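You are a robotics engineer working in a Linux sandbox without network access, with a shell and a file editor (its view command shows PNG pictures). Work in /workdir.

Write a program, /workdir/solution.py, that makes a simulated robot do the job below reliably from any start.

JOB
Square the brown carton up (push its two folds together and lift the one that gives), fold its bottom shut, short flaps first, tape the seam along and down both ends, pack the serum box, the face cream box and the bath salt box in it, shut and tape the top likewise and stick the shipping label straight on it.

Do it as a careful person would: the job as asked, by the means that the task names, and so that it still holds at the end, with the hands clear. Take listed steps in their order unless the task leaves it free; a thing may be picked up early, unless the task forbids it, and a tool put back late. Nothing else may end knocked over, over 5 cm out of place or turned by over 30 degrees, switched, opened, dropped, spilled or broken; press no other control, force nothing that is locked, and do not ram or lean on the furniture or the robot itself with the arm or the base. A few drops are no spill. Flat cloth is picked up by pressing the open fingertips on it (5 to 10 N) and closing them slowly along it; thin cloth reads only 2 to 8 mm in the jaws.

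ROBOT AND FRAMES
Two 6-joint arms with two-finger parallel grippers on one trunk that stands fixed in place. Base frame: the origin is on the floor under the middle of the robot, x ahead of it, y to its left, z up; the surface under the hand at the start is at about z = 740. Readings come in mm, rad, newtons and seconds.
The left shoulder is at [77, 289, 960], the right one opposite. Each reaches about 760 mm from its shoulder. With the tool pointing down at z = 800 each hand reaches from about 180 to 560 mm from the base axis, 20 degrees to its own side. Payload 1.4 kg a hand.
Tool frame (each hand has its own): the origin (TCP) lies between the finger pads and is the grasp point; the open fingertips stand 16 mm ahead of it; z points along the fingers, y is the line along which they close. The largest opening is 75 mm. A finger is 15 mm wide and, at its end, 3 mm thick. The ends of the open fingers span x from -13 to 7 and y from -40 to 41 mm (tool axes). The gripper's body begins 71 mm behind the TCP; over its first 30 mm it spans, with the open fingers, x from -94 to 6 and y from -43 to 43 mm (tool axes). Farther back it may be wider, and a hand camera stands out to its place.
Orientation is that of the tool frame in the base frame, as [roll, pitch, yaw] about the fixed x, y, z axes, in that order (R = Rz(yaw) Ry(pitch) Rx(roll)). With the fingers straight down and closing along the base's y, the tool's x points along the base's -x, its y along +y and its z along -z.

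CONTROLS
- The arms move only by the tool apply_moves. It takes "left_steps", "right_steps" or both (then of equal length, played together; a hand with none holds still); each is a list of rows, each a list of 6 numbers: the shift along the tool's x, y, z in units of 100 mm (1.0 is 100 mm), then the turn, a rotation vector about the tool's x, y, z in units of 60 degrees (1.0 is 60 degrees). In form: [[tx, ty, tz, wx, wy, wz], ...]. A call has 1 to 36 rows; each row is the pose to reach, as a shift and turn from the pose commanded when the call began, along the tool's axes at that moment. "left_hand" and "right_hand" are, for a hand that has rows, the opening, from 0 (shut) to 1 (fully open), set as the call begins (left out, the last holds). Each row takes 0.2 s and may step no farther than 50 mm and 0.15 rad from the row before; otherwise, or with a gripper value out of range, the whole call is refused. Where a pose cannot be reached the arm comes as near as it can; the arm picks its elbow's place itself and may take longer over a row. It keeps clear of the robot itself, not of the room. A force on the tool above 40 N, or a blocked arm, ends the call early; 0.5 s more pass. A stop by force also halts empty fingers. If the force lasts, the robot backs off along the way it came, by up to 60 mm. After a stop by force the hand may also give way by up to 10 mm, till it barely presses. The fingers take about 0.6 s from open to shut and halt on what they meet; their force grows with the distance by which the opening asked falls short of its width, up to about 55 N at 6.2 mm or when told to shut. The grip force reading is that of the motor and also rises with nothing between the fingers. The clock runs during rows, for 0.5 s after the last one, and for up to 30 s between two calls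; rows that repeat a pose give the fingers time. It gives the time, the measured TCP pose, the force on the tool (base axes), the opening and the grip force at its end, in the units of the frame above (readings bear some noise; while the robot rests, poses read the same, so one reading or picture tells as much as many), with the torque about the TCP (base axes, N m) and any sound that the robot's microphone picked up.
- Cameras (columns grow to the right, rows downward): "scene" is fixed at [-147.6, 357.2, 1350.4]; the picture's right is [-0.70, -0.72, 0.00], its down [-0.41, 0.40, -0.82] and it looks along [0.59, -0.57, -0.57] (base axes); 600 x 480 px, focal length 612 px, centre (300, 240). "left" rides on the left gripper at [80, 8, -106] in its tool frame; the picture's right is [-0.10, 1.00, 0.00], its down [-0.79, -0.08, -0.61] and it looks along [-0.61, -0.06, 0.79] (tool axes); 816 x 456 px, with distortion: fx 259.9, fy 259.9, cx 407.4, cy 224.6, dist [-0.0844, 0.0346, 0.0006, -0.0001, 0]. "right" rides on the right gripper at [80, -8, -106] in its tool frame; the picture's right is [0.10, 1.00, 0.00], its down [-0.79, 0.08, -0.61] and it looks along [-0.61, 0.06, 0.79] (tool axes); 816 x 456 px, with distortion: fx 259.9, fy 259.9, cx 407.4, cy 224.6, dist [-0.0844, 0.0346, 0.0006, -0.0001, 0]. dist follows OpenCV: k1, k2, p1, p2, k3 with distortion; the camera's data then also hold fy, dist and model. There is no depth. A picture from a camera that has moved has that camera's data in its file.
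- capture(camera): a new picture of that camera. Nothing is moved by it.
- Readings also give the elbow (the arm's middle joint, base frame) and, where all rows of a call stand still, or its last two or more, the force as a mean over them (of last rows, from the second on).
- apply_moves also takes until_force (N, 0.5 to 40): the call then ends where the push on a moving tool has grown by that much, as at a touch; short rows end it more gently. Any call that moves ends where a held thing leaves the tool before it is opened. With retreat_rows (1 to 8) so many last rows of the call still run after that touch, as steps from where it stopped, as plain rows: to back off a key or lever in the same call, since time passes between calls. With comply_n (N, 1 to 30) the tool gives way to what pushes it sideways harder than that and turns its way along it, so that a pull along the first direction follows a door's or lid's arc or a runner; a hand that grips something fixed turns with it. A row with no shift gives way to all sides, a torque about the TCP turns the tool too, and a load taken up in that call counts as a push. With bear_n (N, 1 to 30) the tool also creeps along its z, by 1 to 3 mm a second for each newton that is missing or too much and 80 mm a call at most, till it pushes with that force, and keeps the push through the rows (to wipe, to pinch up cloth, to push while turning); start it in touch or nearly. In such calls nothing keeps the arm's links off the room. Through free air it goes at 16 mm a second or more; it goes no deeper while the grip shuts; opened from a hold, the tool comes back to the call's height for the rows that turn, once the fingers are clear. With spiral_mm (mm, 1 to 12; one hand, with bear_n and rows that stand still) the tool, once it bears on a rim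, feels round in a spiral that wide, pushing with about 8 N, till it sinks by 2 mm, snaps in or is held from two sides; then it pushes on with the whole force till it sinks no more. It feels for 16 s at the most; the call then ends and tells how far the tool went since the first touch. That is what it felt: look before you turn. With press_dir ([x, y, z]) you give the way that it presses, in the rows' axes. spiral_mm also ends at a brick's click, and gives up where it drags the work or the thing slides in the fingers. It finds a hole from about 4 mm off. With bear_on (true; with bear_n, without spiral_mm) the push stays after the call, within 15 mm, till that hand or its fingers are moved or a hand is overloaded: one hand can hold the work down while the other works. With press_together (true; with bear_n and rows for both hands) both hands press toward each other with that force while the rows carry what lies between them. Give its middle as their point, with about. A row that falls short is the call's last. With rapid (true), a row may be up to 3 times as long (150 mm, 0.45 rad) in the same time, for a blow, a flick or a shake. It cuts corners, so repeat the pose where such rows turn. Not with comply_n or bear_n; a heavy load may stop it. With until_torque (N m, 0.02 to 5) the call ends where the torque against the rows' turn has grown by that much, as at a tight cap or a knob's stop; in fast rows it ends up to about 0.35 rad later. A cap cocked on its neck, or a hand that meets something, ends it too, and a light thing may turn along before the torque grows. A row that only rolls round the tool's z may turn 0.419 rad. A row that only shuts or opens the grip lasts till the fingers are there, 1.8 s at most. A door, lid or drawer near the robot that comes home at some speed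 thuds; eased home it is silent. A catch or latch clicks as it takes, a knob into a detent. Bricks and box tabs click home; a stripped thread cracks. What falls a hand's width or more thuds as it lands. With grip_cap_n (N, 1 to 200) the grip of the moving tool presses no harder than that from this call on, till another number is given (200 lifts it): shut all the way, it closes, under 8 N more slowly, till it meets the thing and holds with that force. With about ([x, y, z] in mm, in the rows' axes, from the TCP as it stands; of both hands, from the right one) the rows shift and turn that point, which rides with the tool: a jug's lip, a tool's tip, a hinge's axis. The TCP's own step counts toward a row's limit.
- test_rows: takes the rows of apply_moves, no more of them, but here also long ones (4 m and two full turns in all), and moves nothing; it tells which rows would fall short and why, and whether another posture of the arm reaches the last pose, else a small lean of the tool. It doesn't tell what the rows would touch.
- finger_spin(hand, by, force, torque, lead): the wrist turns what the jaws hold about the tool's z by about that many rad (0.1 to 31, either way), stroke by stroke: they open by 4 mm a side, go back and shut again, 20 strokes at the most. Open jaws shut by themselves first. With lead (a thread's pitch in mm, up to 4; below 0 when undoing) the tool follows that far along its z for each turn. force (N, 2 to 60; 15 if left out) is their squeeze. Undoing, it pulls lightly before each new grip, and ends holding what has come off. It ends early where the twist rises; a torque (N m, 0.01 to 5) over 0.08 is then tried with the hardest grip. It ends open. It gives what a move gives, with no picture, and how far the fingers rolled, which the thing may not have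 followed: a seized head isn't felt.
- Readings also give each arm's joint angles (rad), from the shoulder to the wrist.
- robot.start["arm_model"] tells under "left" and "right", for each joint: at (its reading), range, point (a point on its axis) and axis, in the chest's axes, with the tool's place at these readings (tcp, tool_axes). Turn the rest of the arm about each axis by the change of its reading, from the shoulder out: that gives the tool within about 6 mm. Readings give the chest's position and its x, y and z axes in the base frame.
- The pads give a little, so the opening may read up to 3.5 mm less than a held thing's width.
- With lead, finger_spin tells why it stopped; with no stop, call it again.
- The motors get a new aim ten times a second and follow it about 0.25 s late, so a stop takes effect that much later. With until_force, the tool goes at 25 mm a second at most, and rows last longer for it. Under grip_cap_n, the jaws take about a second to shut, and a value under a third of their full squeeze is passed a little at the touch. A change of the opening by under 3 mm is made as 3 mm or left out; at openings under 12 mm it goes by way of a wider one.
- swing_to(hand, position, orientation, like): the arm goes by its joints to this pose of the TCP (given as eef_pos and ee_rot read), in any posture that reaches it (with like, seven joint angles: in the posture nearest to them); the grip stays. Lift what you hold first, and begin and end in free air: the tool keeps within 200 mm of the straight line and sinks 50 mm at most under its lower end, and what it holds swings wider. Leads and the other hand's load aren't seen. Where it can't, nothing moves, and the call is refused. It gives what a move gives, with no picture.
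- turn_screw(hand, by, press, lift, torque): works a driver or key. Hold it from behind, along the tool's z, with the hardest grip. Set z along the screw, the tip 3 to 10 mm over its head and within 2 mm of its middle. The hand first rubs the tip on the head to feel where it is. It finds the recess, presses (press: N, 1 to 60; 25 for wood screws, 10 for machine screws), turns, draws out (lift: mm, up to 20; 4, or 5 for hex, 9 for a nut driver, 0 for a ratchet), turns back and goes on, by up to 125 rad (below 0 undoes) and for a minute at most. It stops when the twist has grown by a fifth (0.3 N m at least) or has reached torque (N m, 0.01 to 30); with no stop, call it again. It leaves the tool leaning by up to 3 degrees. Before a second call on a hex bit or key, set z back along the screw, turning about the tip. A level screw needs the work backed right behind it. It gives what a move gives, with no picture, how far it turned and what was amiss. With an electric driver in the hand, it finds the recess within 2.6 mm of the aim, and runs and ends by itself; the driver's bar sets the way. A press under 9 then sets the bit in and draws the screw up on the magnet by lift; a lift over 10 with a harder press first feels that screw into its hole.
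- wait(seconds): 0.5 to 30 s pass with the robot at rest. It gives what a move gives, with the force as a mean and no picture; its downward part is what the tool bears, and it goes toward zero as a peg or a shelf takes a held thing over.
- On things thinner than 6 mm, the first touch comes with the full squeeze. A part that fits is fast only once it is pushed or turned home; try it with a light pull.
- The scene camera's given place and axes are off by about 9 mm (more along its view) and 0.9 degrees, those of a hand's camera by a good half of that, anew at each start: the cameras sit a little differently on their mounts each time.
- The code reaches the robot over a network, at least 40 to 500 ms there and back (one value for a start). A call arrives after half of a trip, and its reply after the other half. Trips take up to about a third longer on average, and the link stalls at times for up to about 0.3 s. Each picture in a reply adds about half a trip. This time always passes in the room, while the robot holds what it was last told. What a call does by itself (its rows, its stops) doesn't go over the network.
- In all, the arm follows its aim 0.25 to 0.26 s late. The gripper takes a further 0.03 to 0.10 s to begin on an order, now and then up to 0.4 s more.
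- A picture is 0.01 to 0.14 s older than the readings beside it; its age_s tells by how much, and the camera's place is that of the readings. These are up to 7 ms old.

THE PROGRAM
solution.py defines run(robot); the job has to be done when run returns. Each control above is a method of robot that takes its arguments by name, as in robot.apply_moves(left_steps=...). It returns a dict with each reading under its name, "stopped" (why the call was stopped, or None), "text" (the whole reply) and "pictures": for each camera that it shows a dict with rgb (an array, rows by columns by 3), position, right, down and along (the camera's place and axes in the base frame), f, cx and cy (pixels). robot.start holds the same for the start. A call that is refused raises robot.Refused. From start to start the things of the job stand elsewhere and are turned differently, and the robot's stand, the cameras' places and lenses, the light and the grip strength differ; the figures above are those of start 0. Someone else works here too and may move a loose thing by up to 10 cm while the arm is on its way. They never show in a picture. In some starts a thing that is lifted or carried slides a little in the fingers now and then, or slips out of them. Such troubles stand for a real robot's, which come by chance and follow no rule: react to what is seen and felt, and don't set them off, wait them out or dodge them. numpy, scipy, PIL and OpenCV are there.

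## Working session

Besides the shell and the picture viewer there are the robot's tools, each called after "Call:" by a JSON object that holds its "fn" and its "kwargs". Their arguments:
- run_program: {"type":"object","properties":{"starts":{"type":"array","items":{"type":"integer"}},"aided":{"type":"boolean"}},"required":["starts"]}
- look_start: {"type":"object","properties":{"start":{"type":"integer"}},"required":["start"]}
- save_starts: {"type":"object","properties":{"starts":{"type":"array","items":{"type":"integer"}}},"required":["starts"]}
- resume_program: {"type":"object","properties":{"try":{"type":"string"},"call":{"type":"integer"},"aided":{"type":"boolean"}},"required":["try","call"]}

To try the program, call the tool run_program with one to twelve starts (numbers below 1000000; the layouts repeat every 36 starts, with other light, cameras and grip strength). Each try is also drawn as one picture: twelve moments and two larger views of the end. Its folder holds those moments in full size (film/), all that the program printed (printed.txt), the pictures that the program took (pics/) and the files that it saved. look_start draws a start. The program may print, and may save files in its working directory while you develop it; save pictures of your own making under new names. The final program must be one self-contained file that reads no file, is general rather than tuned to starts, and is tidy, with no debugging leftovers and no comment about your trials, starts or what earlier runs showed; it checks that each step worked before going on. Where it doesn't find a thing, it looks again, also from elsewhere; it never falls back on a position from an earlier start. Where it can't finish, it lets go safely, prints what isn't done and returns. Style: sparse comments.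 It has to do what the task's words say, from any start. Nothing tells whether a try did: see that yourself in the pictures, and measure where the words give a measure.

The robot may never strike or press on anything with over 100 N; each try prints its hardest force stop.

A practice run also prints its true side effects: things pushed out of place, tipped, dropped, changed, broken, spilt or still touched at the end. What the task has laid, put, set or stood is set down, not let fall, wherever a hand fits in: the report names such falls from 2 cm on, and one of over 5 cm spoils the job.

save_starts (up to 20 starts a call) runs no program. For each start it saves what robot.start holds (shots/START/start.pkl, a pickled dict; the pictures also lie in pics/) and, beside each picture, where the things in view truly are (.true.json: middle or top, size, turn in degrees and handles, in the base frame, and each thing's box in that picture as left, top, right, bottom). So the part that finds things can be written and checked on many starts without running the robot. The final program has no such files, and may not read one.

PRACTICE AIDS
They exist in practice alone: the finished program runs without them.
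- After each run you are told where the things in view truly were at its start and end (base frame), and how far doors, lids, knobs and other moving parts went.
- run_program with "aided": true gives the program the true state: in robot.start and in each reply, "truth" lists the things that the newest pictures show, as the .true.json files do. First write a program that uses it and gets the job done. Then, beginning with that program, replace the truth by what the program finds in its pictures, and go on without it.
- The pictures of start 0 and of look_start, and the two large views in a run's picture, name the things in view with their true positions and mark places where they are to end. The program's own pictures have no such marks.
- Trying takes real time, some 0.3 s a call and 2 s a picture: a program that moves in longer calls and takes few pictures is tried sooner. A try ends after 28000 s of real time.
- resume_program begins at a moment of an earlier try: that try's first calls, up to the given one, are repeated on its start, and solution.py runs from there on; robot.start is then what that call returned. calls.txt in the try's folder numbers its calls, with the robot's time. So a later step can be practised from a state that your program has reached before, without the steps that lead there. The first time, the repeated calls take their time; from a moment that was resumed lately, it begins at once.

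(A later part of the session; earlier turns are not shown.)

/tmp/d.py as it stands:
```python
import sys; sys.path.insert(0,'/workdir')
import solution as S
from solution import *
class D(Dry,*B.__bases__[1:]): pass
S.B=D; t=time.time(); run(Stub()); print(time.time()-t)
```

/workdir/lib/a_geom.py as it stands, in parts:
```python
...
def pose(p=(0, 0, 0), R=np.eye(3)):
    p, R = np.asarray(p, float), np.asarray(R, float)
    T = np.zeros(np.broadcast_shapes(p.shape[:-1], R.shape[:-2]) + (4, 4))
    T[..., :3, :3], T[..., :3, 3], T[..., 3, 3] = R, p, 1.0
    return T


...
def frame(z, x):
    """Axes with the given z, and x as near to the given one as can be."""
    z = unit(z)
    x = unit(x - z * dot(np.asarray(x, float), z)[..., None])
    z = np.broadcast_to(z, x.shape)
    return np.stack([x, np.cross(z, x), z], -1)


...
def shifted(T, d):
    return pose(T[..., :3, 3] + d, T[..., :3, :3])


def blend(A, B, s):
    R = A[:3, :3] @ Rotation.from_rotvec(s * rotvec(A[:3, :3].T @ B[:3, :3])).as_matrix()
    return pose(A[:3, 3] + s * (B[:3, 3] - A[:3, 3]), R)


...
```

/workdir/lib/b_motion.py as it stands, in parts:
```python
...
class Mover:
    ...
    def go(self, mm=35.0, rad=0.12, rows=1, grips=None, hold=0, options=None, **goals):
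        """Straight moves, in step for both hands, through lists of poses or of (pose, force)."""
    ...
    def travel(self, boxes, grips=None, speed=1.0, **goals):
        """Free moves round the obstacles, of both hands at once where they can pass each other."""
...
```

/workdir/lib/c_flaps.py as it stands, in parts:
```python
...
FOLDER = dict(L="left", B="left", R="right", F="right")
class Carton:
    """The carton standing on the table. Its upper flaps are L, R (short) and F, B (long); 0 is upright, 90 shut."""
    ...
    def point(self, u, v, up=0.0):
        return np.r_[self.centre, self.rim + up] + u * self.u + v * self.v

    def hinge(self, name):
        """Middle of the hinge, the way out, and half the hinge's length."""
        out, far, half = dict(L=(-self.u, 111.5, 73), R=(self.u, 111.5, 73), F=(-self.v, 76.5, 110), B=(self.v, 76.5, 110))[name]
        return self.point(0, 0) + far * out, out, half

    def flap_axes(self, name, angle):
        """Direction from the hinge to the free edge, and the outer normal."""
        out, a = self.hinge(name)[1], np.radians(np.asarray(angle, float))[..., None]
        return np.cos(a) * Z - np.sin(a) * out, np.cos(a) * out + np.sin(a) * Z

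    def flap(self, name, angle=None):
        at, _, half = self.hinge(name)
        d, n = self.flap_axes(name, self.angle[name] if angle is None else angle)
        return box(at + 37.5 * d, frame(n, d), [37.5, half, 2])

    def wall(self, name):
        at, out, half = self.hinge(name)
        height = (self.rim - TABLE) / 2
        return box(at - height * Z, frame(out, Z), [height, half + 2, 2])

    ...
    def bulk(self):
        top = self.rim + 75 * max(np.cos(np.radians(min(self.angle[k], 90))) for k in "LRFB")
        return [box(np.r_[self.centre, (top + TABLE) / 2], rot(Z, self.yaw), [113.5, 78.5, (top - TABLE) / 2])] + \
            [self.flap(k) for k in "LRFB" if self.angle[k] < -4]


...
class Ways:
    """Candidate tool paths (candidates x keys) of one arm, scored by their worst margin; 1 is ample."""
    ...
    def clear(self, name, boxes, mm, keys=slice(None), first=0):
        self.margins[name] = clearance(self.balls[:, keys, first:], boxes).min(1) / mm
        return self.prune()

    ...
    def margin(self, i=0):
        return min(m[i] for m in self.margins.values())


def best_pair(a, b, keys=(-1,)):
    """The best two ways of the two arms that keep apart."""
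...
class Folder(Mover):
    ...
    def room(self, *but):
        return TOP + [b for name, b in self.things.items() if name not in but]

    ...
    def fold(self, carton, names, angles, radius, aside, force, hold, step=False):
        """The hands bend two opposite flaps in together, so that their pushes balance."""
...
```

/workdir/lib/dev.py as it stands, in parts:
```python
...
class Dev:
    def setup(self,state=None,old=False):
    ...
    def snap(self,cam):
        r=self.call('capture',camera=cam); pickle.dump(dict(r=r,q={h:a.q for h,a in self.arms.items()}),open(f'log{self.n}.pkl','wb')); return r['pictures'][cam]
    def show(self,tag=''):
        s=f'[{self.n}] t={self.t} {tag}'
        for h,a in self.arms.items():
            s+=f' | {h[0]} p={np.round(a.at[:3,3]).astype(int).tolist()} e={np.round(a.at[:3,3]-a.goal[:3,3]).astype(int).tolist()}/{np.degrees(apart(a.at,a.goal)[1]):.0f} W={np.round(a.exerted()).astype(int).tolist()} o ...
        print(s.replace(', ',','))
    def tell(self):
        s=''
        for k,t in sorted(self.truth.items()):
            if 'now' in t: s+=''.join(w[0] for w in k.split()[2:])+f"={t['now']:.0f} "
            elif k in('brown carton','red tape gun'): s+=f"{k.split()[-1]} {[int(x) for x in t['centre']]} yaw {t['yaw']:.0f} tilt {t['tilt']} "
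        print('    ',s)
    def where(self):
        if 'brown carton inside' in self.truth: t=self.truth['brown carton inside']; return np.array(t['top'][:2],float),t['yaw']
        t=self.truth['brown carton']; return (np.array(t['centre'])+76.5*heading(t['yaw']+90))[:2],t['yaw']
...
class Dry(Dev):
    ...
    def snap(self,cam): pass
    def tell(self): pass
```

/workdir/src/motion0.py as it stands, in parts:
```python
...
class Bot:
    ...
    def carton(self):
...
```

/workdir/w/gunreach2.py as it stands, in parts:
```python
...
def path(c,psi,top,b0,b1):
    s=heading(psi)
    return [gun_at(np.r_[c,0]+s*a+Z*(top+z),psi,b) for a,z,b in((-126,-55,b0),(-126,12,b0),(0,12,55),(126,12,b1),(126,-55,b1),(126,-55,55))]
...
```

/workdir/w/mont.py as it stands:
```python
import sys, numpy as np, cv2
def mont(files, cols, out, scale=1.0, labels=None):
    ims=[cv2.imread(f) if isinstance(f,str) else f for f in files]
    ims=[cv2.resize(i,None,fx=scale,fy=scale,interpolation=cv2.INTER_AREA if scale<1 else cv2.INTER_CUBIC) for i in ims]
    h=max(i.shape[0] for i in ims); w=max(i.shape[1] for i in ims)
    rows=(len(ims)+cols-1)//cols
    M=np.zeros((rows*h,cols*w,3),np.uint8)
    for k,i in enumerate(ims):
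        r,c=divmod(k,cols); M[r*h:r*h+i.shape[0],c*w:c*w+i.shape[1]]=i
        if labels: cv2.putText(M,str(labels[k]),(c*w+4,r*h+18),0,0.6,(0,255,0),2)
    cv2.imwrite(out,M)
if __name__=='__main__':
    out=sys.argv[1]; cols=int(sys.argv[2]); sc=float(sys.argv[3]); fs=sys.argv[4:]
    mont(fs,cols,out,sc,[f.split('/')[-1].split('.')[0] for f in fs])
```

View /workdir/w/a.png

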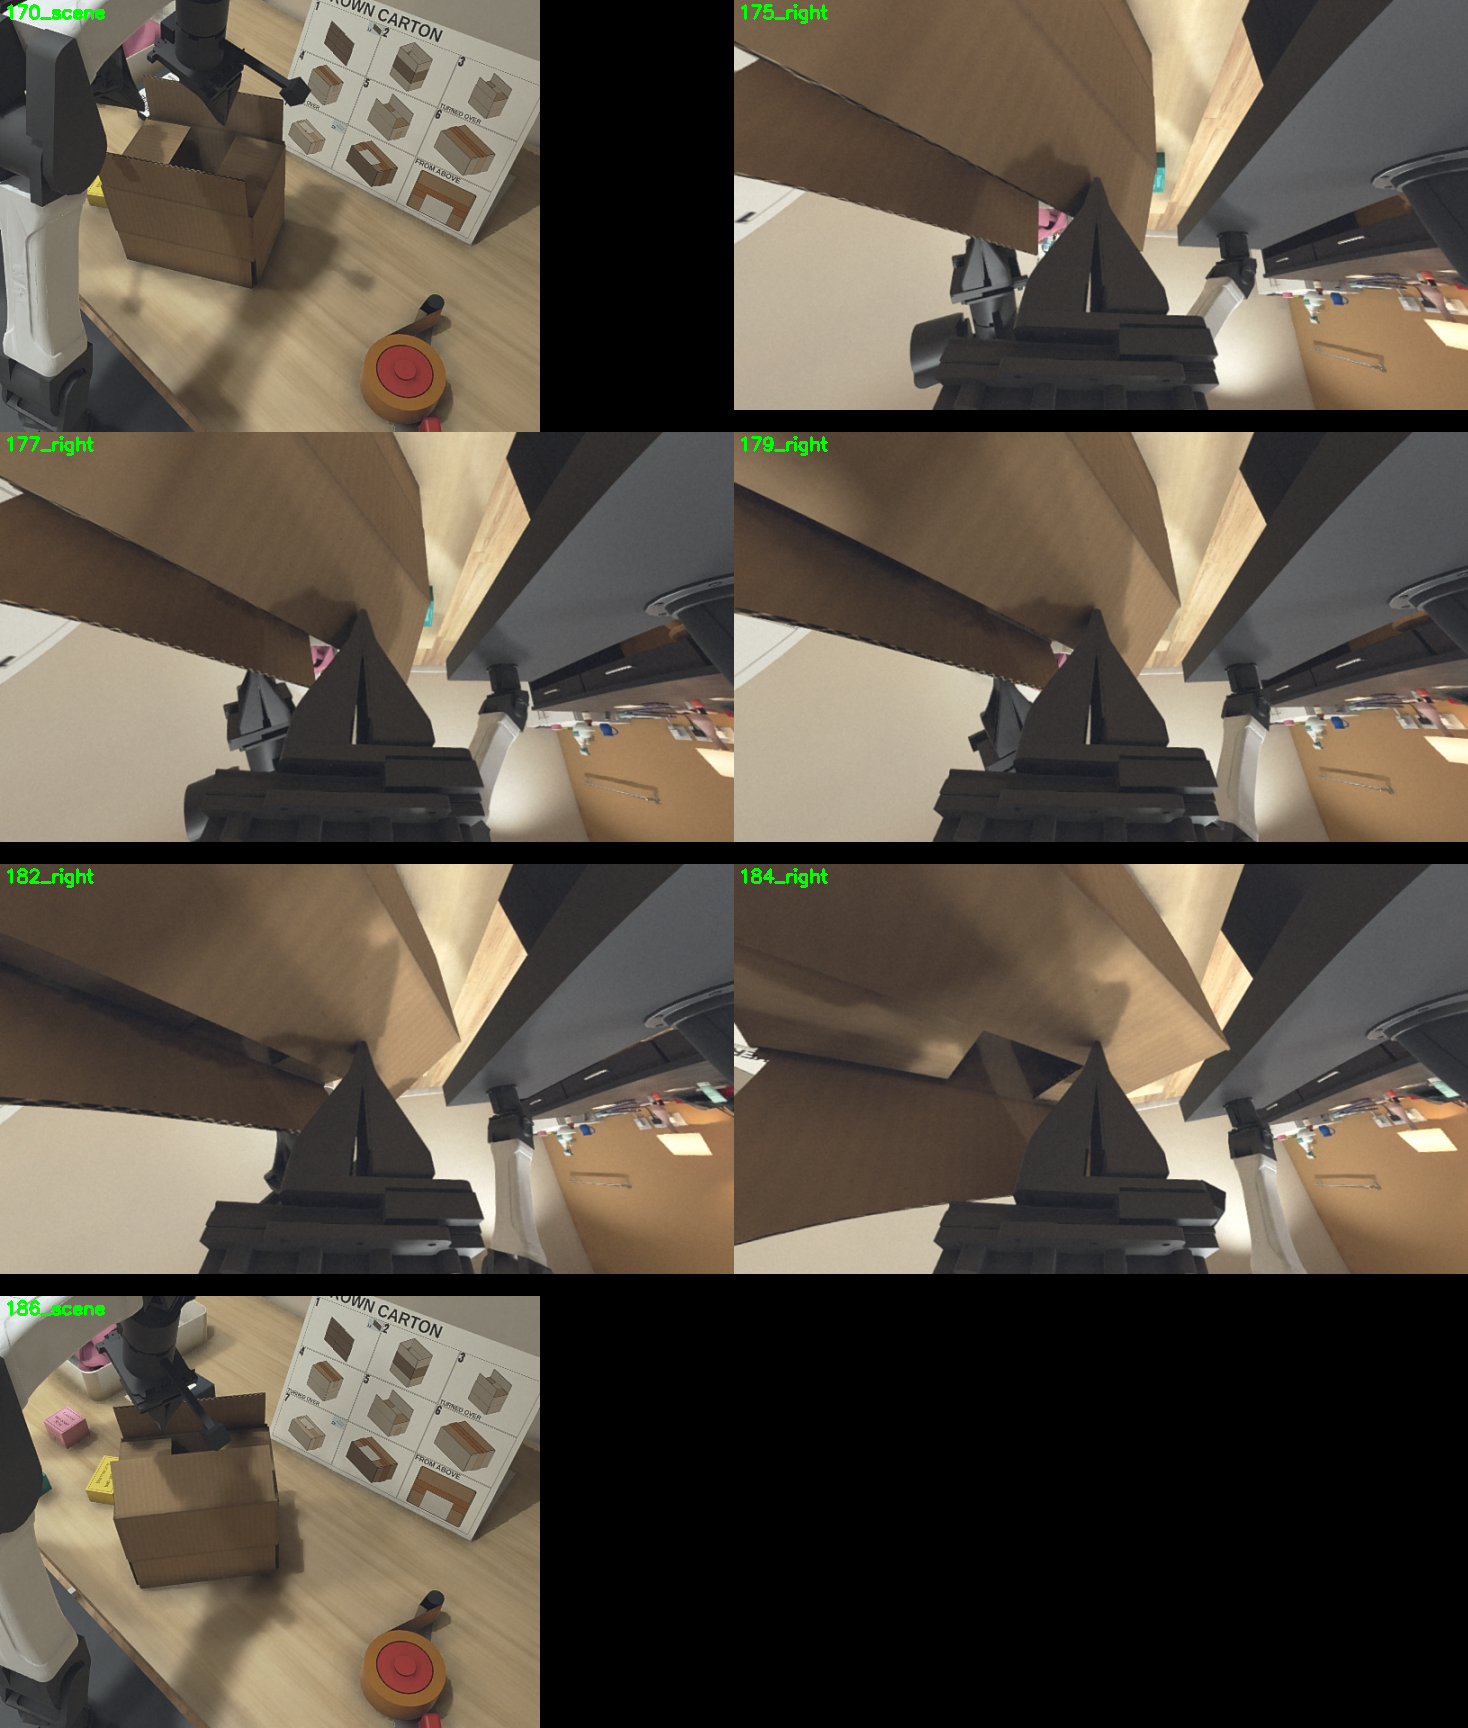

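```bash
cd /workdir; grep -n "def tool\|def tipped\|def gun_at\|ROLLER" -A8 src/motion0.py | head -70; cat w/gunreach3.py 2>/dev/null || ls w; cat > solution.py <<'E'
import time
def run(robot):
    t=time.time()
    robot.wait(seconds=10)
    print('real',round(t%10000),round(time.time()-t,1))
E
```

```text
184:def tool(p, az, tilt=0.0, roll=0.0):
185-    """Fingers tilted from straight down toward the heading az; the camera on the side away from az."""
186-    e = heading(az)
187-    z = np.sin(np.radians(tilt)) * e - np.cos(np.radians(tilt)) * Z
188-    x = -np.cos(np.radians(tilt)) * e - np.sin(np.radians(tilt)) * Z
189-    return pose(p, frame(z, x) @ rot(Z, roll))
190-
191-
192:def tipped(tip, R):
193-    """Tool pose that puts the middle of the fingertips at tip."""
194-    return pose(np.asarray(tip, float) - R @ np.array([-3.0, 0, 16.0]), R)
195-
196-
197:ROLLER = np.array([141.5, -50.5, 29.0])
198-
199-
200:def gun_at(p, psi, beta):
201-    s = heading(psi); b = np.radians(beta)
202-    gx = -(np.cos(b) * s + np.sin(b) * Z); gz = np.cross(Z, s)
203-    R = np.column_stack([gx, np.cross(gz, gx), gz])
204:    return pose(p - R @ ROLLER, R)
__pycache__
a.png
b.png
ba.pkl
ba.py
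c.png
cal19.py
crop.py
dry.py
edgefit0.py
edges0.py
exp_cal.py
fg.py
fit.pkl
fit_left.pkl
fit_right.pkl
fiterr.py
fiterr2.py
fiterr3.py
gunreach.py
gunreach2.py
handv.py
kin0.py
last.sh
lay.py
mask_left.png
mask_right.png
mont.py
mount.py
sfm.pkl
sfm.py
sq.py
stiff.py
stiff2.py
stiff3.py
t_kin.py
tab.py
tab2.py
truecams.pkl
```

Call:
{"fn": "run_program", "kwargs": {"starts": [0,1,2,3]}}

```text
start 0: the program ran to its end; ended at 11 s after 1 calls; force stops 0; side effects: none; picture: runs/049_start0/film.png
truly, at the start (base frame, mm): serum box middle [303.0, 140.0, 759.0], turned 93.0 degrees; brown carton inside top [438.0, -170.0, 818.0], turned -131.0 degrees; face cream box middle [441.0, 138.0, 760.0], turned -84.0 degrees; bath salt box middle [458.0, 38.0, 756.0], turned -47.0 degrees; shipping label middle [581.0, 53.0, 815.0], turned -98.0 degrees; brown carton back bottom flap middle [306.0, -254.0, 751.0], turned to 0.0 degrees (shut 90.0, open 0.0); brown carton right bottom flap middle [286.0, -283.0, 744.0], turned to -0.0 degrees (shut 90.0, open 0.0); brown carton back wall middle [373.0, -313.0, 751.0], turned to 178.0 degrees (shut 90.0, open 0.0); brown carton front bottom flap middle [404.0, -141.0, 742.0], turned to 0.0 degrees (shut 90.0, open 0.0); brown carton left bottom flap middle [430.0, -117.0, 748.0], turned to 0.0 degrees (shut 90.0, open 0.0); brown carton back top flap middle [440.0, -371.0, 751.0], turned to 0.0 degrees (shut 90.0, open 0.0); brown carton left wall middle [494.0, -173.0, 748.0], turned to 2.0 degrees (shut 90.0, open 0.0); brown carton front top flap middle [538.0, -258.0, 742.0], turned to 0.0 degrees (shut 90.0, open 0.0); label feeder middle [606.0, 49.0, 777.0], turned -98.0 degrees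; brown carton left top flap middle [558.0, -228.0, 748.0], turned to 0.0 degrees (shut 90.0, open 0.0); pink pyjama shorts middle [671.0, 284.0, 781.0], its own corners (two of the hem, then the upper outer ends) [[627.0, 299.0, 745.0], [635.0, 188.0, 746.0], [748.0, 184.0, 745.0], [770.0, 313.0, 747.0]], the middle of its top edge [699.0, 218.0, 745.0], 17% lying open
truly, at the end (base frame, mm): serum box middle [303.0, 140.0, 759.0], turned 93.0 degrees; brown carton inside top [438.0, -170.0, 818.0], turned -131.0 degrees; face cream box middle [441.0, 138.0, 760.0], turned -84.0 degrees; bath salt box middle [458.0, 38.0, 756.0], turned -47.0 degrees; shipping label middle [581.0, 53.0, 815.0], turned -98.0 degrees; brown carton back bottom flap middle [306.0, -254.0, 751.0], turned to 0.0 degrees (shut 90.0, open 0.0); brown carton right bottom flap middle [286.0, -283.0, 744.0], turned to -0.0 degrees (shut 90.0, open 0.0); brown carton back wall middle [373.0, -313.0, 751.0], turned to 178.0 degrees (shut 90.0, open 0.0); brown carton front bottom flap middle [404.0, -141.0, 742.0], turned to 0.0 degrees (shut 90.0, open 0.0); brown carton left bottom flap middle [430.0, -117.0, 748.0], turned to 0.0 degrees (shut 90.0, open 0.0); brown carton back top flap middle [440.0, -371.0, 751.0], turned to 0.0 degrees (shut 90.0, open 0.0); brown carton left wall middle [494.0, -173.0, 748.0], turned to 2.0 degrees (shut 90.0, open 0.0); brown carton front top flap middle [538.0, -258.0, 742.0], turned to 0.0 degrees (shut 90.0, open 0.0); label feeder middle [606.0, 49.0, 777.0], turned -98.0 degrees; brown carton left top flap middle [558.0, -228.0, 748.0], turned to 0.0 degrees (shut 90.0, open 0.0); pink pyjama shorts middle [671.0, 284.0, 781.0], its own corners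 (two of the hem, then the upper outer ends) [[627.0, 299.0, 745.0], [635.0, 188.0, 746.0], [748.0, 184.0, 745.0], [770.0, 313.0, 747.0]], the middle of its top edge [699.0, 218.0, 745.0], 17% lying open
truly, parts that move: brown carton back bottom flap turns from 90 (shut) to 0 (open) degrees: 0 at the start, 0 to 0 on the way, 0 at the end; brown carton right bottom flap turns from 90 (shut) to 0 (open) degrees: -0 at the start, -0 to -0 on the way, -0 at the end; brown carton back wall turns from 90 (shut) to 0 (open) degrees: 178 at the start, 178 to 178 on the way, 178 at the end; brown carton front bottom flap turns from 90 (shut) to 0 (open) degrees: 0 at the start, 0 to 0 on the way, 0 at the end; brown carton left bottom flap turns from 90 (shut) to 0 (open) degrees: 0 at the start, 0 to 0 on the way, 0 at the end; brown carton back top flap turns from 90 (shut) to 0 (open) degrees: 0 at the start, 0 to 0 on the way, 0 at the end; brown carton left wall turns from 90 (shut) to 0 (open) degrees: 2 at the start, 2 to 2 on the way, 2 at the end; brown carton front top flap turns from 90 (shut) to 0 (open) degrees: 0 at the start, 0 to 0 on the way, 0 at the end
real 1612 16.7

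start 1: the program ran to its end; ended at 11 s after 1 calls; force stops 0; side effects: none; picture: runs/049_start1/film.png
truly, at the start (base frame, mm): brown carton middle [495.0, -163.0, 742.0], turned -113.0 degrees; serum box middle [397.0, 130.0, 759.0], turned 49.0 degrees; brown carton inside top [454.0, -146.0, 818.0], turned -113.0 degrees; face cream box middle [464.0, 243.0, 760.0], turned -100.0 degrees; bath salt box middle [500.0, 99.0, 756.0], turned 76.0 degrees; shipping label middle [662.0, 141.0, 815.0], turned -75.0 degrees; brown carton back bottom flap middle [356.0, -267.0, 751.0], turned to 0.0 degrees (shut 90.0, open 0.0); brown carton front bottom flap middle [413.0, -129.0, 742.0], turned to 0.0 degrees (shut 90.0, open 0.0); brown carton right bottom flap middle [346.0, -301.0, 744.0], turned to -0.0 degrees (shut 90.0, open 0.0); brown carton left bottom flap middle [430.0, -98.0, 748.0], turned to 0.0 degrees (shut 90.0, open 0.0); brown carton back wall middle [438.0, -301.0, 751.0], turned to 178.0 degrees (shut 90.0, open 0.0); brown carton left wall middle [509.0, -131.0, 748.0], turned to 2.0 degrees (shut 90.0, open 0.0); brown carton back top flap middle [520.0, -335.0, 751.0], turned to 0.0 degrees (shut 90.0, open 0.0); brown carton front top flap middle [577.0, -197.0, 742.0], turned to 0.0 degrees (shut 90.0, open 0.0); brown carton left top flap middle [587.0, -163.0, 748.0], turned to 0.0 degrees (shut 90.0, open 0.0); red tape gun middle [493.0, -529.0, 769.0], turned 16.0 degrees
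truly, at the end (base frame, mm): brown carton middle [495.0, -163.0, 742.0], turned -113.0 degrees; serum box middle [397.0, 130.0, 759.0], turned 49.0 degrees; brown carton inside top [454.0, -146.0, 818.0], turned -113.0 degrees; face cream box middle [464.0, 243.0, 760.0], turned -100.0 degrees; bath salt box middle [500.0, 99.0, 756.0], turned 76.0 degrees; shipping label middle [662.0, 141.0, 815.0], turned -75.0 degrees; brown carton back bottom flap middle [356.0, -267.0, 751.0], turned to 0.0 degrees (shut 90.0, open 0.0); brown carton front bottom flap middle [413.0, -129.0, 742.0], turned to 0.0 degrees (shut 90.0, open 0.0); brown carton right bottom flap middle [346.0, -301.0, 744.0], turned to -0.0 degrees (shut 90.0, open 0.0); brown carton left bottom flap middle [430.0, -98.0, 748.0], turned to 0.0 degrees (shut 90.0, open 0.0); brown carton back wall middle [438.0, -301.0, 751.0], turned to 178.0 degrees (shut 90.0, open 0.0); brown carton left wall middle [509.0, -131.0, 748.0], turned to 2.0 degrees (shut 90.0, open 0.0); brown carton back top flap middle [520.0, -335.0, 751.0], turned to 0.0 degrees (shut 90.0, open 0.0); brown carton front top flap middle [577.0, -197.0, 742.0], turned to 0.0 degrees (shut 90.0, open 0.0); brown carton left top flap middle [587.0, -163.0, 748.0], turned to 0.0 degrees (shut 90.0, open 0.0); red tape gun middle [493.0, -529.0, 769.0], turned 16.0 degrees
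truly, parts that move: brown carton back bottom flap turns from 90 (shut) to 0 (open) degrees: 0 at the start, 0 to 0 on the way, 0 at the end; brown carton front bottom flap turns from 90 (shut) to 0 (open) degrees: 0 at the start, 0 to 0 on the way, 0 at the end; brown carton right bottom flap turns from 90 (shut) to 0 (open) degrees: -0 at the start, -0 to -0 on the way, -0 at the end; brown carton left bottom flap turns from 90 (shut) to 0 (open) degrees: 0 at the start, 0 to 0 on the way, 0 at the end; brown carton back wall turns from 90 (shut) to 0 (open) degrees: 178 at the start, 178 to 178 on the way, 178 at the end; brown carton left wall turns from 90 (shut) to 0 (open) degrees: 2 at the start, 2 to 2 on the way, 2 at the end; brown carton back top flap turns from 90 (shut) to 0 (open) degrees: 0 at the start, 0 to 0 on the way, 0 at the end; brown carton front top flap turns from 90 (shut) to 0 (open) degrees: 0 at the start, 0 to 0 on the way, 0 at the end
real 1614 17.5

start 2: the program ran to its end; ended at 11 s after 1 calls; force stops 0; side effects: none; picture: runs/049_start2/film.png
truly, at the start (base frame, mm): brown carton middle [474.0, -281.0, 742.0], turned -90.0 degrees; serum box middle [347.0, 15.0, 759.0], turned -178.0 degrees; brown carton inside top [429.0, -282.0, 818.0], turned -90.0 degrees; face cream box middle [414.0, 85.0, 760.0], turned -91.0 degrees; bath salt box middle [430.0, -63.0, 756.0], turned -22.0 degrees; shipping label middle [582.0, -28.0, 815.0], turned -109.0 degrees; brown carton left bottom flap middle [389.0, -247.0, 748.0], turned to 0.0 degrees (shut 90.0, open 0.0); brown carton front bottom flap middle [385.0, -282.0, 742.0], turned to 0.0 degrees (shut 90.0, open 0.0); brown carton back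 bottom flap middle [386.0, -432.0, 751.0], turned to 0.0 degrees (shut 90.0, open 0.0); brown carton left wall middle [474.0, -246.0, 748.0], turned to 2.0 degrees (shut 90.0, open 0.0); brown carton right bottom flap middle [390.0, -467.0, 744.0], turned to -0.0 degrees (shut 90.0, open 0.0); brown carton back wall middle [475.0, -431.0, 751.0], turned to 178.0 degrees (shut 90.0, open 0.0); brown carton right wall middle [475.0, -467.0, 744.0], turned to 2.0 degrees (shut 90.0, open 0.0); brown carton left top flap middle [559.0, -246.0, 748.0], turned to 0.0 degrees (shut 90.0, open 0.0); brown carton front top flap middle [563.0, -281.0, 742.0], turned to 0.0 degrees (shut 90.0, open 0.0); face oil bottle middle [650.0, 455.0, 777.0], turned -90.0 degrees
truly, at the end (base frame, mm): brown carton middle [474.0, -281.0, 742.0], turned -90.0 degrees; serum box middle [347.0, 15.0, 759.0], turned -178.0 degrees; brown carton inside top [429.0, -282.0, 818.0], turned -90.0 degrees; face cream box middle [414.0, 85.0, 760.0], turned -91.0 degrees; bath salt box middle [430.0, -63.0, 756.0], turned -22.0 degrees; shipping label middle [582.0, -28.0, 815.0], turned -109.0 degrees; brown carton left bottom flap middle [389.0, -247.0, 748.0], turned to 0.0 degrees (shut 90.0, open 0.0); brown carton front bottom flap middle [385.0, -282.0, 742.0], turned to 0.0 degrees (shut 90.0, open 0.0); brown carton back bottom flap middle [386.0, -432.0, 751.0], turned to 0.0 degrees (shut 90.0, open 0.0); brown carton left wall middle [474.0, -246.0, 748.0], turned to 2.0 degrees (shut 90.0, open 0.0); brown carton right bottom flap middle [390.0, -467.0, 744.0], turned to -0.0 degrees (shut 90.0, open 0.0); brown carton back wall middle [475.0, -431.0, 751.0], turned to 178.0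 degrees (shut 90.0, open 0.0); brown carton right wall middle [475.0, -467.0, 744.0], turned to 2.0 degrees (shut 90.0, open 0.0); brown carton left top flap middle [559.0, -246.0, 748.0], turned to 0.0 degrees (shut 90.0, open 0.0); brown carton front top flap middle [563.0, -281.0, 742.0], turned to 0.0 degrees (shut 90.0, open 0.0); face oil bottle middle [650.0, 455.0, 777.0], turned -90.0 degrees
truly, parts that move: brown carton left bottom flap turns from 90 (shut) to 0 (open) degrees: 0 at the start, 0 to 0 on the way, 0 at the end; brown carton front bottom flap turns from 90 (shut) to 0 (open) degrees: 0 at the start, 0 to 0 on the way, 0 at the end; brown carton back bottom flap turns from 90 (shut) to 0 (open) degrees: 0 at the start, 0 to 0 on the way, 0 at the end; brown carton left wall turns from 90 (shut) to 0 (open) degrees: 2 at the start, 2 to 2 on the way, 2 at the end; brown carton right bottom flap turns from 90 (shut) to 0 (open) degrees: -0 at the start, -0 to -0 on the way, -0 at the end; brown carton back wall turns from 90 (shut) to 0 (open) degrees: 178 at the start, 178 to 178 on the way, 178 at the end; brown carton right wall turns from 90 (shut) to 0 (open) degrees: 2 at the start, 2 to 2 on the way, 2 at the end; brown carton left top flap turns from 90 (shut) to 0 (open) degrees: 0 at the start, 0 to 0 on the way, 0 at the end
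real 1614 17.2

start 3: the program ran to its end; ended at 11 s after 1 calls; force stops 0; side effects: none; picture: runs/049_start3/film.png
truly, at the start (base frame, mm): brown carton middle [448.0, -308.0, 742.0], turned -5.0 degrees; serum box middle [369.0, 27.0, 759.0], turned 62.0 degrees; brown carton inside top [444.0, -352.0, 818.0], turned -5.0 degrees; face cream box middle [437.0, 141.0, 760.0], turned -103.0 degrees; bath salt box middle [490.0, 12.0, 756.0], turned -32.0 degrees; shipping label middle [622.0, 46.0, 815.0], turned -113.0 degrees; brown carton left wall middle [413.0, -305.0, 748.0], turned to 2.0 degrees (shut 90.0, open 0.0); brown carton left top flap middle [421.0, -220.0, 748.0], turned to 0.0 degrees (shut 90.0, open 0.0); brown carton left bottom flap middle [405.0, -389.0, 748.0], turned to 0.0 degrees (shut 90.0, open 0.0); brown carton front top flap middle [456.0, -219.0, 742.0], turned to 0.0 degrees (shut 90.0, open 0.0); brown carton front bottom flap middle [439.0, -396.0, 742.0], turned to 0.0 degrees (shut 90.0, open 0.0); brown carton back wall middle [597.0, -322.0, 751.0], turned to 178.0 degrees (shut 90.0, open 0.0); brown carton back top flap middle [605.0, -233.0, 751.0], turned to 0.0 degrees (shut 90.0, open 0.0); brown carton back bottom flap middle [589.0, -410.0, 751.0], turned to 0.0 degrees (shut 90.0, open 0.0); brown carton right top flap middle [640.0, -241.0, 744.0], turned to -0.0 degrees (shut 90.0, open 0.0)
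truly, at the end (base frame, mm): brown carton middle [448.0, -308.0, 742.0], turned -5.0 degrees; serum box middle [369.0, 27.0, 759.0], turned 62.0 degrees; brown carton inside top [444.0, -352.0, 818.0], turned -5.0 degrees; face cream box middle [437.0, 141.0, 760.0], turned -103.0 degrees; bath salt box middle [490.0, 12.0, 756.0], turned -32.0 degrees; shipping label middle [622.0, 46.0, 815.0], turned -113.0 degrees; brown carton left wall middle [413.0, -305.0, 748.0], turned to 2.0 degrees (shut 90.0, open 0.0); brown carton left top flap middle [421.0, -220.0, 748.0], turned to 0.0 degrees (shut 90.0, open 0.0); brown carton left bottom flap middle [405.0, -389.0, 748.0], turned to 0.0 degrees (shut 90.0, open 0.0); brown carton front top flap middle [456.0, -219.0, 742.0], turned to 0.0 degrees (shut 90.0, open 0.0); brown carton front bottom flap middle [439.0, -396.0, 742.0], turned to 0.0 degrees (shut 90.0, open 0.0); brown carton back wall middle [597.0, -322.0, 751.0], turned to 178.0 degrees (shut 90.0, open 0.0); brown carton back top flap middle [605.0, -233.0, 751.0], turned to 0.0 degrees (shut 90.0, open 0.0); brown carton back bottom flap middle [589.0, -410.0, 751.0], turned to 0.0 degrees (shut 90.0, open 0.0); brown carton right top flap middle [640.0, -241.0, 744.0], turned to -0.0 degrees (shut 90.0, open 0.0)
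truly, parts that move: brown carton left wall turns from 90 (shut) to 0 (open) degrees: 2 at the start, 2 to 2 on the way, 2 at the end; brown carton left top flap turns from 90 (shut) to 0 (open) degrees: 0 at the start, 0 to 0 on the way, 0 at the end; brown carton left bottom flap turns from 90 (shut) to 0 (open) degrees: 0 at the start, 0 to 0 on the way, 0 at the end; brown carton front top flap turns from 90 (shut) to 0 (open) degrees: 0 at the start, 0 to 0 on the way, 0 at the end; brown carton front bottom flap turns from 90 (shut) to 0 (open) degrees: 0 at the start, 0 to 0 on the way, 0 at the end; brown carton back wall turns from 90 (shut) to 0 (open) degrees: 178 at the start, 178 to 178 on the way, 178 at the end; brown carton back top flap turns from 90 (shut) to 0 (open) degrees: 0 at the start, 0 to 0 on the way, 0 at the end; brown carton back bottom flap turns from 90 (shut) to 0 (open) degrees: 0 at the start, 0 to 0 on the way, 0 at the end
real 1614 17.6
```

```bash
cd /workdir
python - <<'E'
import re
s=open('lib/c_flaps.py').read()
s+='''
    def fold_short(self, carton, begin=0):
        """Each open hand bends a short flap in with its inner finger, then pinches it toward its wall."""
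        angles = np.array([0.0, 25, 50, 75, 100, 128])[begin:]
        grid = np.array(list(itertools.product((0, 12, 24, 36), (0, 8, 16), (-12, -6, 0, 6, 12), (-14, 0, 14), (-34, -24))), float)
        first, final, pitch, twist, aside = grid.T
        ways, push = {}, {}
        for name in "LR":
            at, out, _ = carton.hinge(name)
            d, n = carton.flap_axes(name, angles)
            lean = first[:, None] + (final - first)[:, None] * angles / angles[-1]
            R = rot(Z, twist)[:, None] @ rot(np.cross(Z, out), lean) @ rot(out, pitch)[:, None] @ frame(-Z, -carton.v)
            outward = np.sign(R[0, 0, :, 1] @ out)
            tips = np.tile(at + 58 * d + 3.5 * n, (len(grid), 1, 1))
            tips[:, -1] = at - 18 * out - 45 * Z - 29 * outward * R[:, -1, :, 1]
            T = pose(tips + aside[:, None, None] * carton.v - R @ (TIP - 39 * outward * Y), R)
            w = Ways(self.arms[FOLDER[name]], T, 75)
            w.bonus -= 0.01 * (np.abs(twist) + final)[w.index]
            ways[name] = w.clear("flaps", [carton.flap(k, -12) for k in "FB"], 14).clear("room", self.room(), 25, [0, -1])
            push[name] = -n * np.interp(angles, [0, 25, 128], [0, 3.2, 4.5])[:, None]
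        paths = dict(zip("LR", best_pair(ways["L"], ways["R"], (-3, -2))))
        away = {k: carton.flap_axes(k, angles[0])[1] for k in paths}
        self.travel(self.room() + carton.bulk(), dict.fromkeys(HANDS, 75), **{FOLDER[k]: shifted(T[0], 22 * away[k]) for k, T in paths.items()})
        self.go(mm=12, **{FOLDER[k]: list(zip(T, push[k])) for k, T in paths.items()})
        self.show('in'); self.snap('right'); self.tell()
        self.go(grips=dict.fromkeys(HANDS, 20), hold=6, **{FOLDER[k]: (T[-1], -3 * Z) for k, T in paths.items()})
        self.show('pinched'); self.snap('right'); self.tell()
        self.go(grips=dict.fromkeys(HANDS, 75), **{FOLDER[k]: [T[-1], T[-1], T[-1], T[-2], shifted(T[-3], 30 * Z)] for k, T in paths.items()})
        carton.angle.update(L=91.0, R=91.0)

    def hold_shut(self, carton, u=-55.0):
        """The left hand presses both long flaps down, a finger on each."""
        grid = np.array(list(itertools.product((1, -1), (10, 20, 30, 40, 50), (-8, 0, 8), (-10, 0, 10))), float)
        flip, lean, side, twist = grid.T
        R = rot(Z, twist) @ rot(-carton.v, lean) @ rot(carton.u, side) @ frame(-Z, flip[:, None] * carton.u)
        T = pose(carton.point(u, 0) + np.array([62, 6])[:, None] * Z - (R @ TIP)[:, None], R[:, None])
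        w = Ways(self.left, T, 60)
        w.bonus -= 0.02 * (np.abs(side) + np.abs(twist)) + 0.01 * np.abs(lean - 30)
        T = w.clear("room", self.room(), 25).T[0]
        print(grid[w.index[0]], w.margin())
        self.travel(self.room() + carton.bulk(), dict(left=62), left=T[0])
        self.go(mm=10, left=[(blend(T[0], T[1], 0.4), -4 * Z), (T[1], -12 * Z)])
        self.go(grips=dict(left=24), hold=3, left=(T[1], -14 * Z))
        return T[1]
'''
open('lib/c_flaps.py','w').write(s)
E
cat > solution.py <<'E'
import sys; sys.path.insert(0,'/workdir/lib')
from dev import *
from c_flaps import *
class B(Dev,Folder): pass
def run(robot):
    b=B(robot).setup('047_start19/state122')
    c=Carton(*b.where(),916); c.angle.update(R=90,L=87,F=-3,B=-3)
    b.fold_short(c,3); b.snap('right'); b.tell()
    c.centre,c.yaw=b.where()
    b.fold(c,'BF',[-3,12,25,45,68,92],[56,56,56,58,56,50],dict(B=[-25,-25,-25,-30,-50,-65],F=[-25,-25,-25,-20,0,15]),[0,5,6,6,6,7],3,True); b.snap('scene'); b.tell()
E
python /tmp/d.py
```

```text
   pair gap 119.0 [{'reach': 2.2, 'trunk': 3.6, 'flaps': 1.6, 'room': 4.0}, {'reach': 1.9, 'trunk': 7.8, 'flaps': 1.6, 'room': 4.6}]
[124] t=5.2 in | l p=[324,-59,883] e=[0,0,0]/0 W=[-1,2,-4] o=0.0 | r p=[428,-247,883] e=[0,0,0]/0 W=[1,-2,-4] o=0.0
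[125] t=7.5 pinched | l p=[324,-59,883] e=[0,0,0]/0 W=[0,0,-3] o=0.0 | r p=[428,-247,883] e=[0,0,0]/0 W=[0,0,-3] o=0.0
   pair gap 56.0 [{'reach': 1.7, 'trunk': 7.3, 'slope': 1.2, 'carton': 1.3, 'room': 5.2}, {'reach': 2.1, 'trunk': 4.2, 'slope': 1.3, 'carton': 1.9, 'room': 7.1}]
[128] t=14.0 -3.0 | l p=[474,-59,982] e=[0,0,0]/0 W=[0,0,0] o=0.0 | r p=[318,-163,986] e=[0,0,0]/0 W=[0,0,0] o=0.0
[129] t=15.5 12.0 | l p=[460,-67,983] e=[0,0,0]/0 W=[-4,-2,-1] o=0.0 | r p=[332,-155,987] e=[0,0,0]/0 W=[4,2,-1] o=0.0
[130] t=17.0 25.0 | l p=[447,-74,981] e=[0,0,0]/0 W=[-5,-3,-3] o=0.0 | r p=[344,-148,984] e=[0,0,0]/0 W=[5,3,-3] o=0.0
[131] t=18.7 45.0 | l p=[427,-79,973] e=[0,0,0]/0 W=[-4,-2,-4] o=0.0 | r p=[364,-143,975] e=[0,0,0]/0 W=[4,2,-4] o=0.0
[132] t=20.4 68.0 | l p=[404,-69,953] e=[0,0,0]/0 W=[-2,-1,-6] o=0.0 | r p=[386,-154,955] e=[0,0,0]/0 W=[2,1,-6] o=0.0
[133] t=22.1 92.0 | l p=[395,-57,931] e=[0,0,0]/0 W=[0,0,-7] o=0.0 | r p=[393,-167,933] e=[0,0,0]/0 W=[0,0,-7] o=0.0
0.9335117340087891
```

Call:
{"fn": "resume_program", "kwargs": {"try": "047_start19", "call": 122, "aided": true}}

```text
start 19: the program ran to its end; ended at 279 s after 21 calls; force stops 0; side effects: none; picture: runs/050_start19/film.png
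truly, at the start (base frame, mm): brown carton middle [385.0, -148.0, 742.0], turned -75.0 degrees; serum box middle [257.0, 189.0, 759.0], turned 96.0 degrees; brown carton inside top [342.0, -159.0, 818.0], turned -75.0 degrees; face cream box middle [382.0, 232.0, 760.0], turned -85.0 degrees; bath salt box middle [360.0, 64.0, 756.0], turned 33.0 degrees; shipping label middle [539.0, 130.0, 815.0], turned -88.0 degrees; brown carton left bottom flap middle [294.0, -136.0, 748.0], turned to 0.0 degrees (shut 90.0, open 0.0); brown carton front bottom flap middle [299.0, -171.0, 742.0], turned to 0.0 degrees (shut 90.0, open 0.0); brown carton left wall middle [375.0, -114.0, 748.0], turned to 2.0 degrees (shut 90.0, open 0.0); brown carton left top flap middle [457.0, -91.0, 748.0], turned to 0.0 degrees (shut 90.0, open 0.0); brown carton back bottom flap middle [339.0, -316.0, 751.0], turned to 0.0 degrees (shut 90.0, open 0.0); brown carton front top flap middle [470.0, -124.0, 742.0], turned to 0.0 degrees (shut 90.0, open 0.0); brown carton back wall middle [424.0, -292.0, 751.0], turned to 178.0 degrees (shut 90.0, open 0.0); brown carton right bottom flap middle [352.0, -348.0, 744.0], turned to -0.0 degrees (shut 90.0, open 0.0); brown carton back top flap middle [510.0, -269.0, 751.0], turned to 0.0 degrees (shut 90.0, open 0.0); red tape gun middle [435.0, -466.0, 769.0], turned 4.0 degrees
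truly, at the end (base frame, mm): brown carton middle [329.0, -234.0, 866.0], turned -45.0 degrees; serum box middle [257.0, 189.0, 759.0], turned 96.0 degrees; brown carton inside top [383.0, -180.0, 911.0], turned -45.0 degrees; face cream box middle [382.0, 232.0, 760.0], turned -85.0 degrees; bath salt box middle [360.0, 64.0, 756.0], turned 33.0 degrees; shipping label middle [539.0, 130.0, 815.0], turned -88.0 degrees; brown carton back bottom flap middle [444.0, -129.0, 955.0], turned to -3.0 degrees (shut 90.0, open 0.0); brown carton left bottom flap middle [333.0, -131.0, 911.0], turned to 93.4 degrees (shut 90.0, open 0.0); brown carton front bottom flap middle [326.0, -236.0, 955.0], turned to -5.2 degrees (shut 90.0, open 0.0); brown carton right bottom flap middle [439.0, -233.0, 913.0], turned to 90.9 degrees (shut 90.0, open 0.0); brown carton back wall middle [443.0, -130.0, 866.0], turned to 92.6 degrees (shut 90.0, open 0.0); brown carton left wall middle [307.0, -102.0, 866.0], turned to 87.4 degrees (shut 90.0, open 0.0); brown carton right wall middle [464.0, -262.0, 866.0], turned to 87.4 degrees (shut 90.0, open 0.0); brown carton left top flap middle [308.0, -103.0, 782.0], turned to 1.2 degrees (shut 90.0, open 0.0); brown carton back top flap middle [443.0, -130.0, 778.0], turned to 0.1 degrees (shut 90.0, open 0.0); brown carton front top flap middle [329.0, -234.0, 778.0], turned to 0.4 degrees (shut 90.0, open 0.0)
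truly, parts that move: brown carton left bottom flap turns from 90 (shut) to 0 (open) degrees: 0 at the start, 0 to 160.9 on the way, 93.4 at the end; brown carton front bottom flap turns from 90 (shut) to 0 (open) degrees: 0 at the start, -5.2 to 0 on the way, -5.2 at the end; brown carton left wall turns from 90 (shut) to 0 (open) degrees: 2 at the start, 2 to 88.5 on the way, 87.4 at the end; brown carton left top flap turns from 90 (shut) to 0 (open) degrees: 0 at the start, 0 to 1.2 on the way, 1.2 at the end; brown carton back bottom flap turns from 90 (shut) to 0 (open) degrees: 0 at the start, -3.9 to 0 on the way, -3 at the end; brown carton front top flap turns from 90 (shut) to 0 (open) degrees: 0 at the start, 0 to 0.4 on the way, 0.4 at the end; brown carton back wall turns from 90 (shut) to 0 (open) degrees: 178 at the start, 91.5 to 178 on the way, 92.6 at the end; brown carton right bottom flap turns from 90 (shut) to 0 (open) degrees: -0 at the start, -0 to 149.4 on the way, 90.9 at the end
   pair gap 119.0 [{'reach': 2.2, 'trunk': 3.6, 'flaps': 1.6, 'room': 4.0}, {'reach': 1.9, 'trunk': 7.8, 'flaps': 1.6, 'room': 4.6}]
[124] t=254.4 in | l p=[316,-48,878] e=[-8,11,-5]/3 W=[-1,1,-4] o=74.9 | r p=[425,-256,877] e=[-3,-10,-7]/2 W=[1,-1,-1] o=74.9
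     carton [341, -172, 866] yaw -61 tilt 90 bbf=-3 bw=93 fbf=-3 ftf=0 lbf=146 lw=87 rbf=137 rtf=-0 rw=87 gun [402, -561, 769] yaw 45 tilt 0 
[126] t=257.2 pinched | l p=[323,-58,881] e=[-1,1,-3]/0 W=[-1,1,-2] o=20.3 | r p=[422,-246,878] e=[-6,1,-6]/2 W=[0,-1,0] o=39.9
     carton [342, -170, 867] yaw -60 tilt 90 bbf=-3 bw=92 fbf=-3 ftf=0 lbf=161 lw=88 rbf=149 rtf=-0 rw=88 gun [402, -561, 769] yaw 45 tilt 0 
     carton [342, -169, 866] yaw -60 tilt 90 bbf=-3 bw=92 fbf=-3 ftf=0 lbf=94 lw=88 rbf=91 rtf=-0 rw=88 
   pair gap 56.0 [{'reach': 1.4, 'trunk': 6.4, 'slope': 1.4, 'carton': 1.4, 'room': 4.5}, {'reach': 2.1, 'trunk': 4.2, 'slope': 1.3, 'carton': 1.9, 'room': 7.1}]
[131] t=265.2 -3.0 | l p=[474,-56,981] e=[0,-2,-1]/0 W=[1,0,0] o=0.0 | r p=[320,-160,984] e=[2,0,-2]/0 W=[0,-1,1] o=0.0
[132] t=266.6 12.0 | l p=[436,-72,978] e=[-23,-10,-5]/5 W=[0,0,0] o=0.0 | r p=[355,-145,991] e=[24,7,4]/5 W=[1,1,0] o=0.0
     carton [278, -162, 866] yaw -81 tilt 90 bbf=-3 btf=1 bw=92 fbf=-5 ftf=0 lbf=94 ltf=1 lw=88 rbf=91 rw=88 
[134] t=268.6 25.0 | l p=[419,-76,969] e=[-28,-8,-12]/6 W=[0,0,0] o=0.0 | r p=[368,-138,985] e=[25,7,1]/6 W=[1,0,0] o=0.0
     carton [269, -167, 866] yaw -79 tilt 90 bbf=-1 btf=1 bw=93 fbf=-5 ftf=0 lbf=94 ltf=1 lw=87 rbf=91 rw=87 
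[136] t=270.7 45.0 | l p=[403,-75,952] e=[-23,0,-22]/7 W=[0,0,0] o=0.0 | r p=[381,-136,971] e=[18,4,-4]/4 W=[0,0,-1] o=0.0
     carton [258, -173, 866] yaw -76 tilt 90 bbf=-2 btf=0 bw=93 fbf=-5 lbf=94 ltf=1 lw=87 rbf=91 rtf=-0 rw=87 
[138] t=272.9 68.0 | l p=[384,-56,925] e=[-19,9,-30]/7 W=[0,0,0] o=0.0 | r p=[392,-151,946] e=[7,-1,-9]/1 W=[0,0,-1] o=0.0
     carton [305, -220, 867] yaw -53 tilt 90 bbf=-4 btf=0 bw=93 fbf=-5 ftf=0 lbf=94 ltf=1 lw=87 rbf=91 rw=87 
[140] t=275.0 92.0 | l p=[376,-31,891] e=[-17,22,-40]/9 W=[0,0,0] o=0.0 | r p=[396,-166,928] e=[3,-3,-5]/2 W=[-1,0,-5] o=0.0
     carton [318, -217, 878] yaw -51 tilt 95 bbf=-4 btf=-0 bw=93 fbf=-5 ftf=0 lbf=94 ltf=1 lw=87 rbf=91 rw=87 
     carton [329, -234, 866] yaw -45 tilt 90 bbf=-3 btf=0 bw=93 fbf=-5 ftf=0 lbf=93 ltf=1 lw=87 rbf=91 rw=87
```

```bash
cd /workdir; python3 w/mont.py w/a.png 2 0.8 $(ls runs/050_start19/pics/*.png | grep -v '/000_' | head -6); ls runs/050_start19/pics/*.png runs/050_start19/film
```

```text
runs/050_start19/pics/171_scene.png
runs/050_start19/pics/174_right.png
runs/050_start19/pics/176_right.png
runs/050_start19/pics/178_right.png
runs/050_start19/pics/183_right.png
runs/050_start19/pics/185_right.png
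runs/050_start19/pics/187_right.png
runs/050_start19/pics/189_right.png
runs/050_start19/pics/191_right.png
runs/050_start19/pics/194_scene.png

runs/050_start19/film:
00_249s.png
01_249s.png
02_249s.png
03_249s.png
04_263s.png
05_263s.png
06_278s.png
07_278s.png
08_278s.png
09_278s.png
10_279s.png
11_279s.png
```

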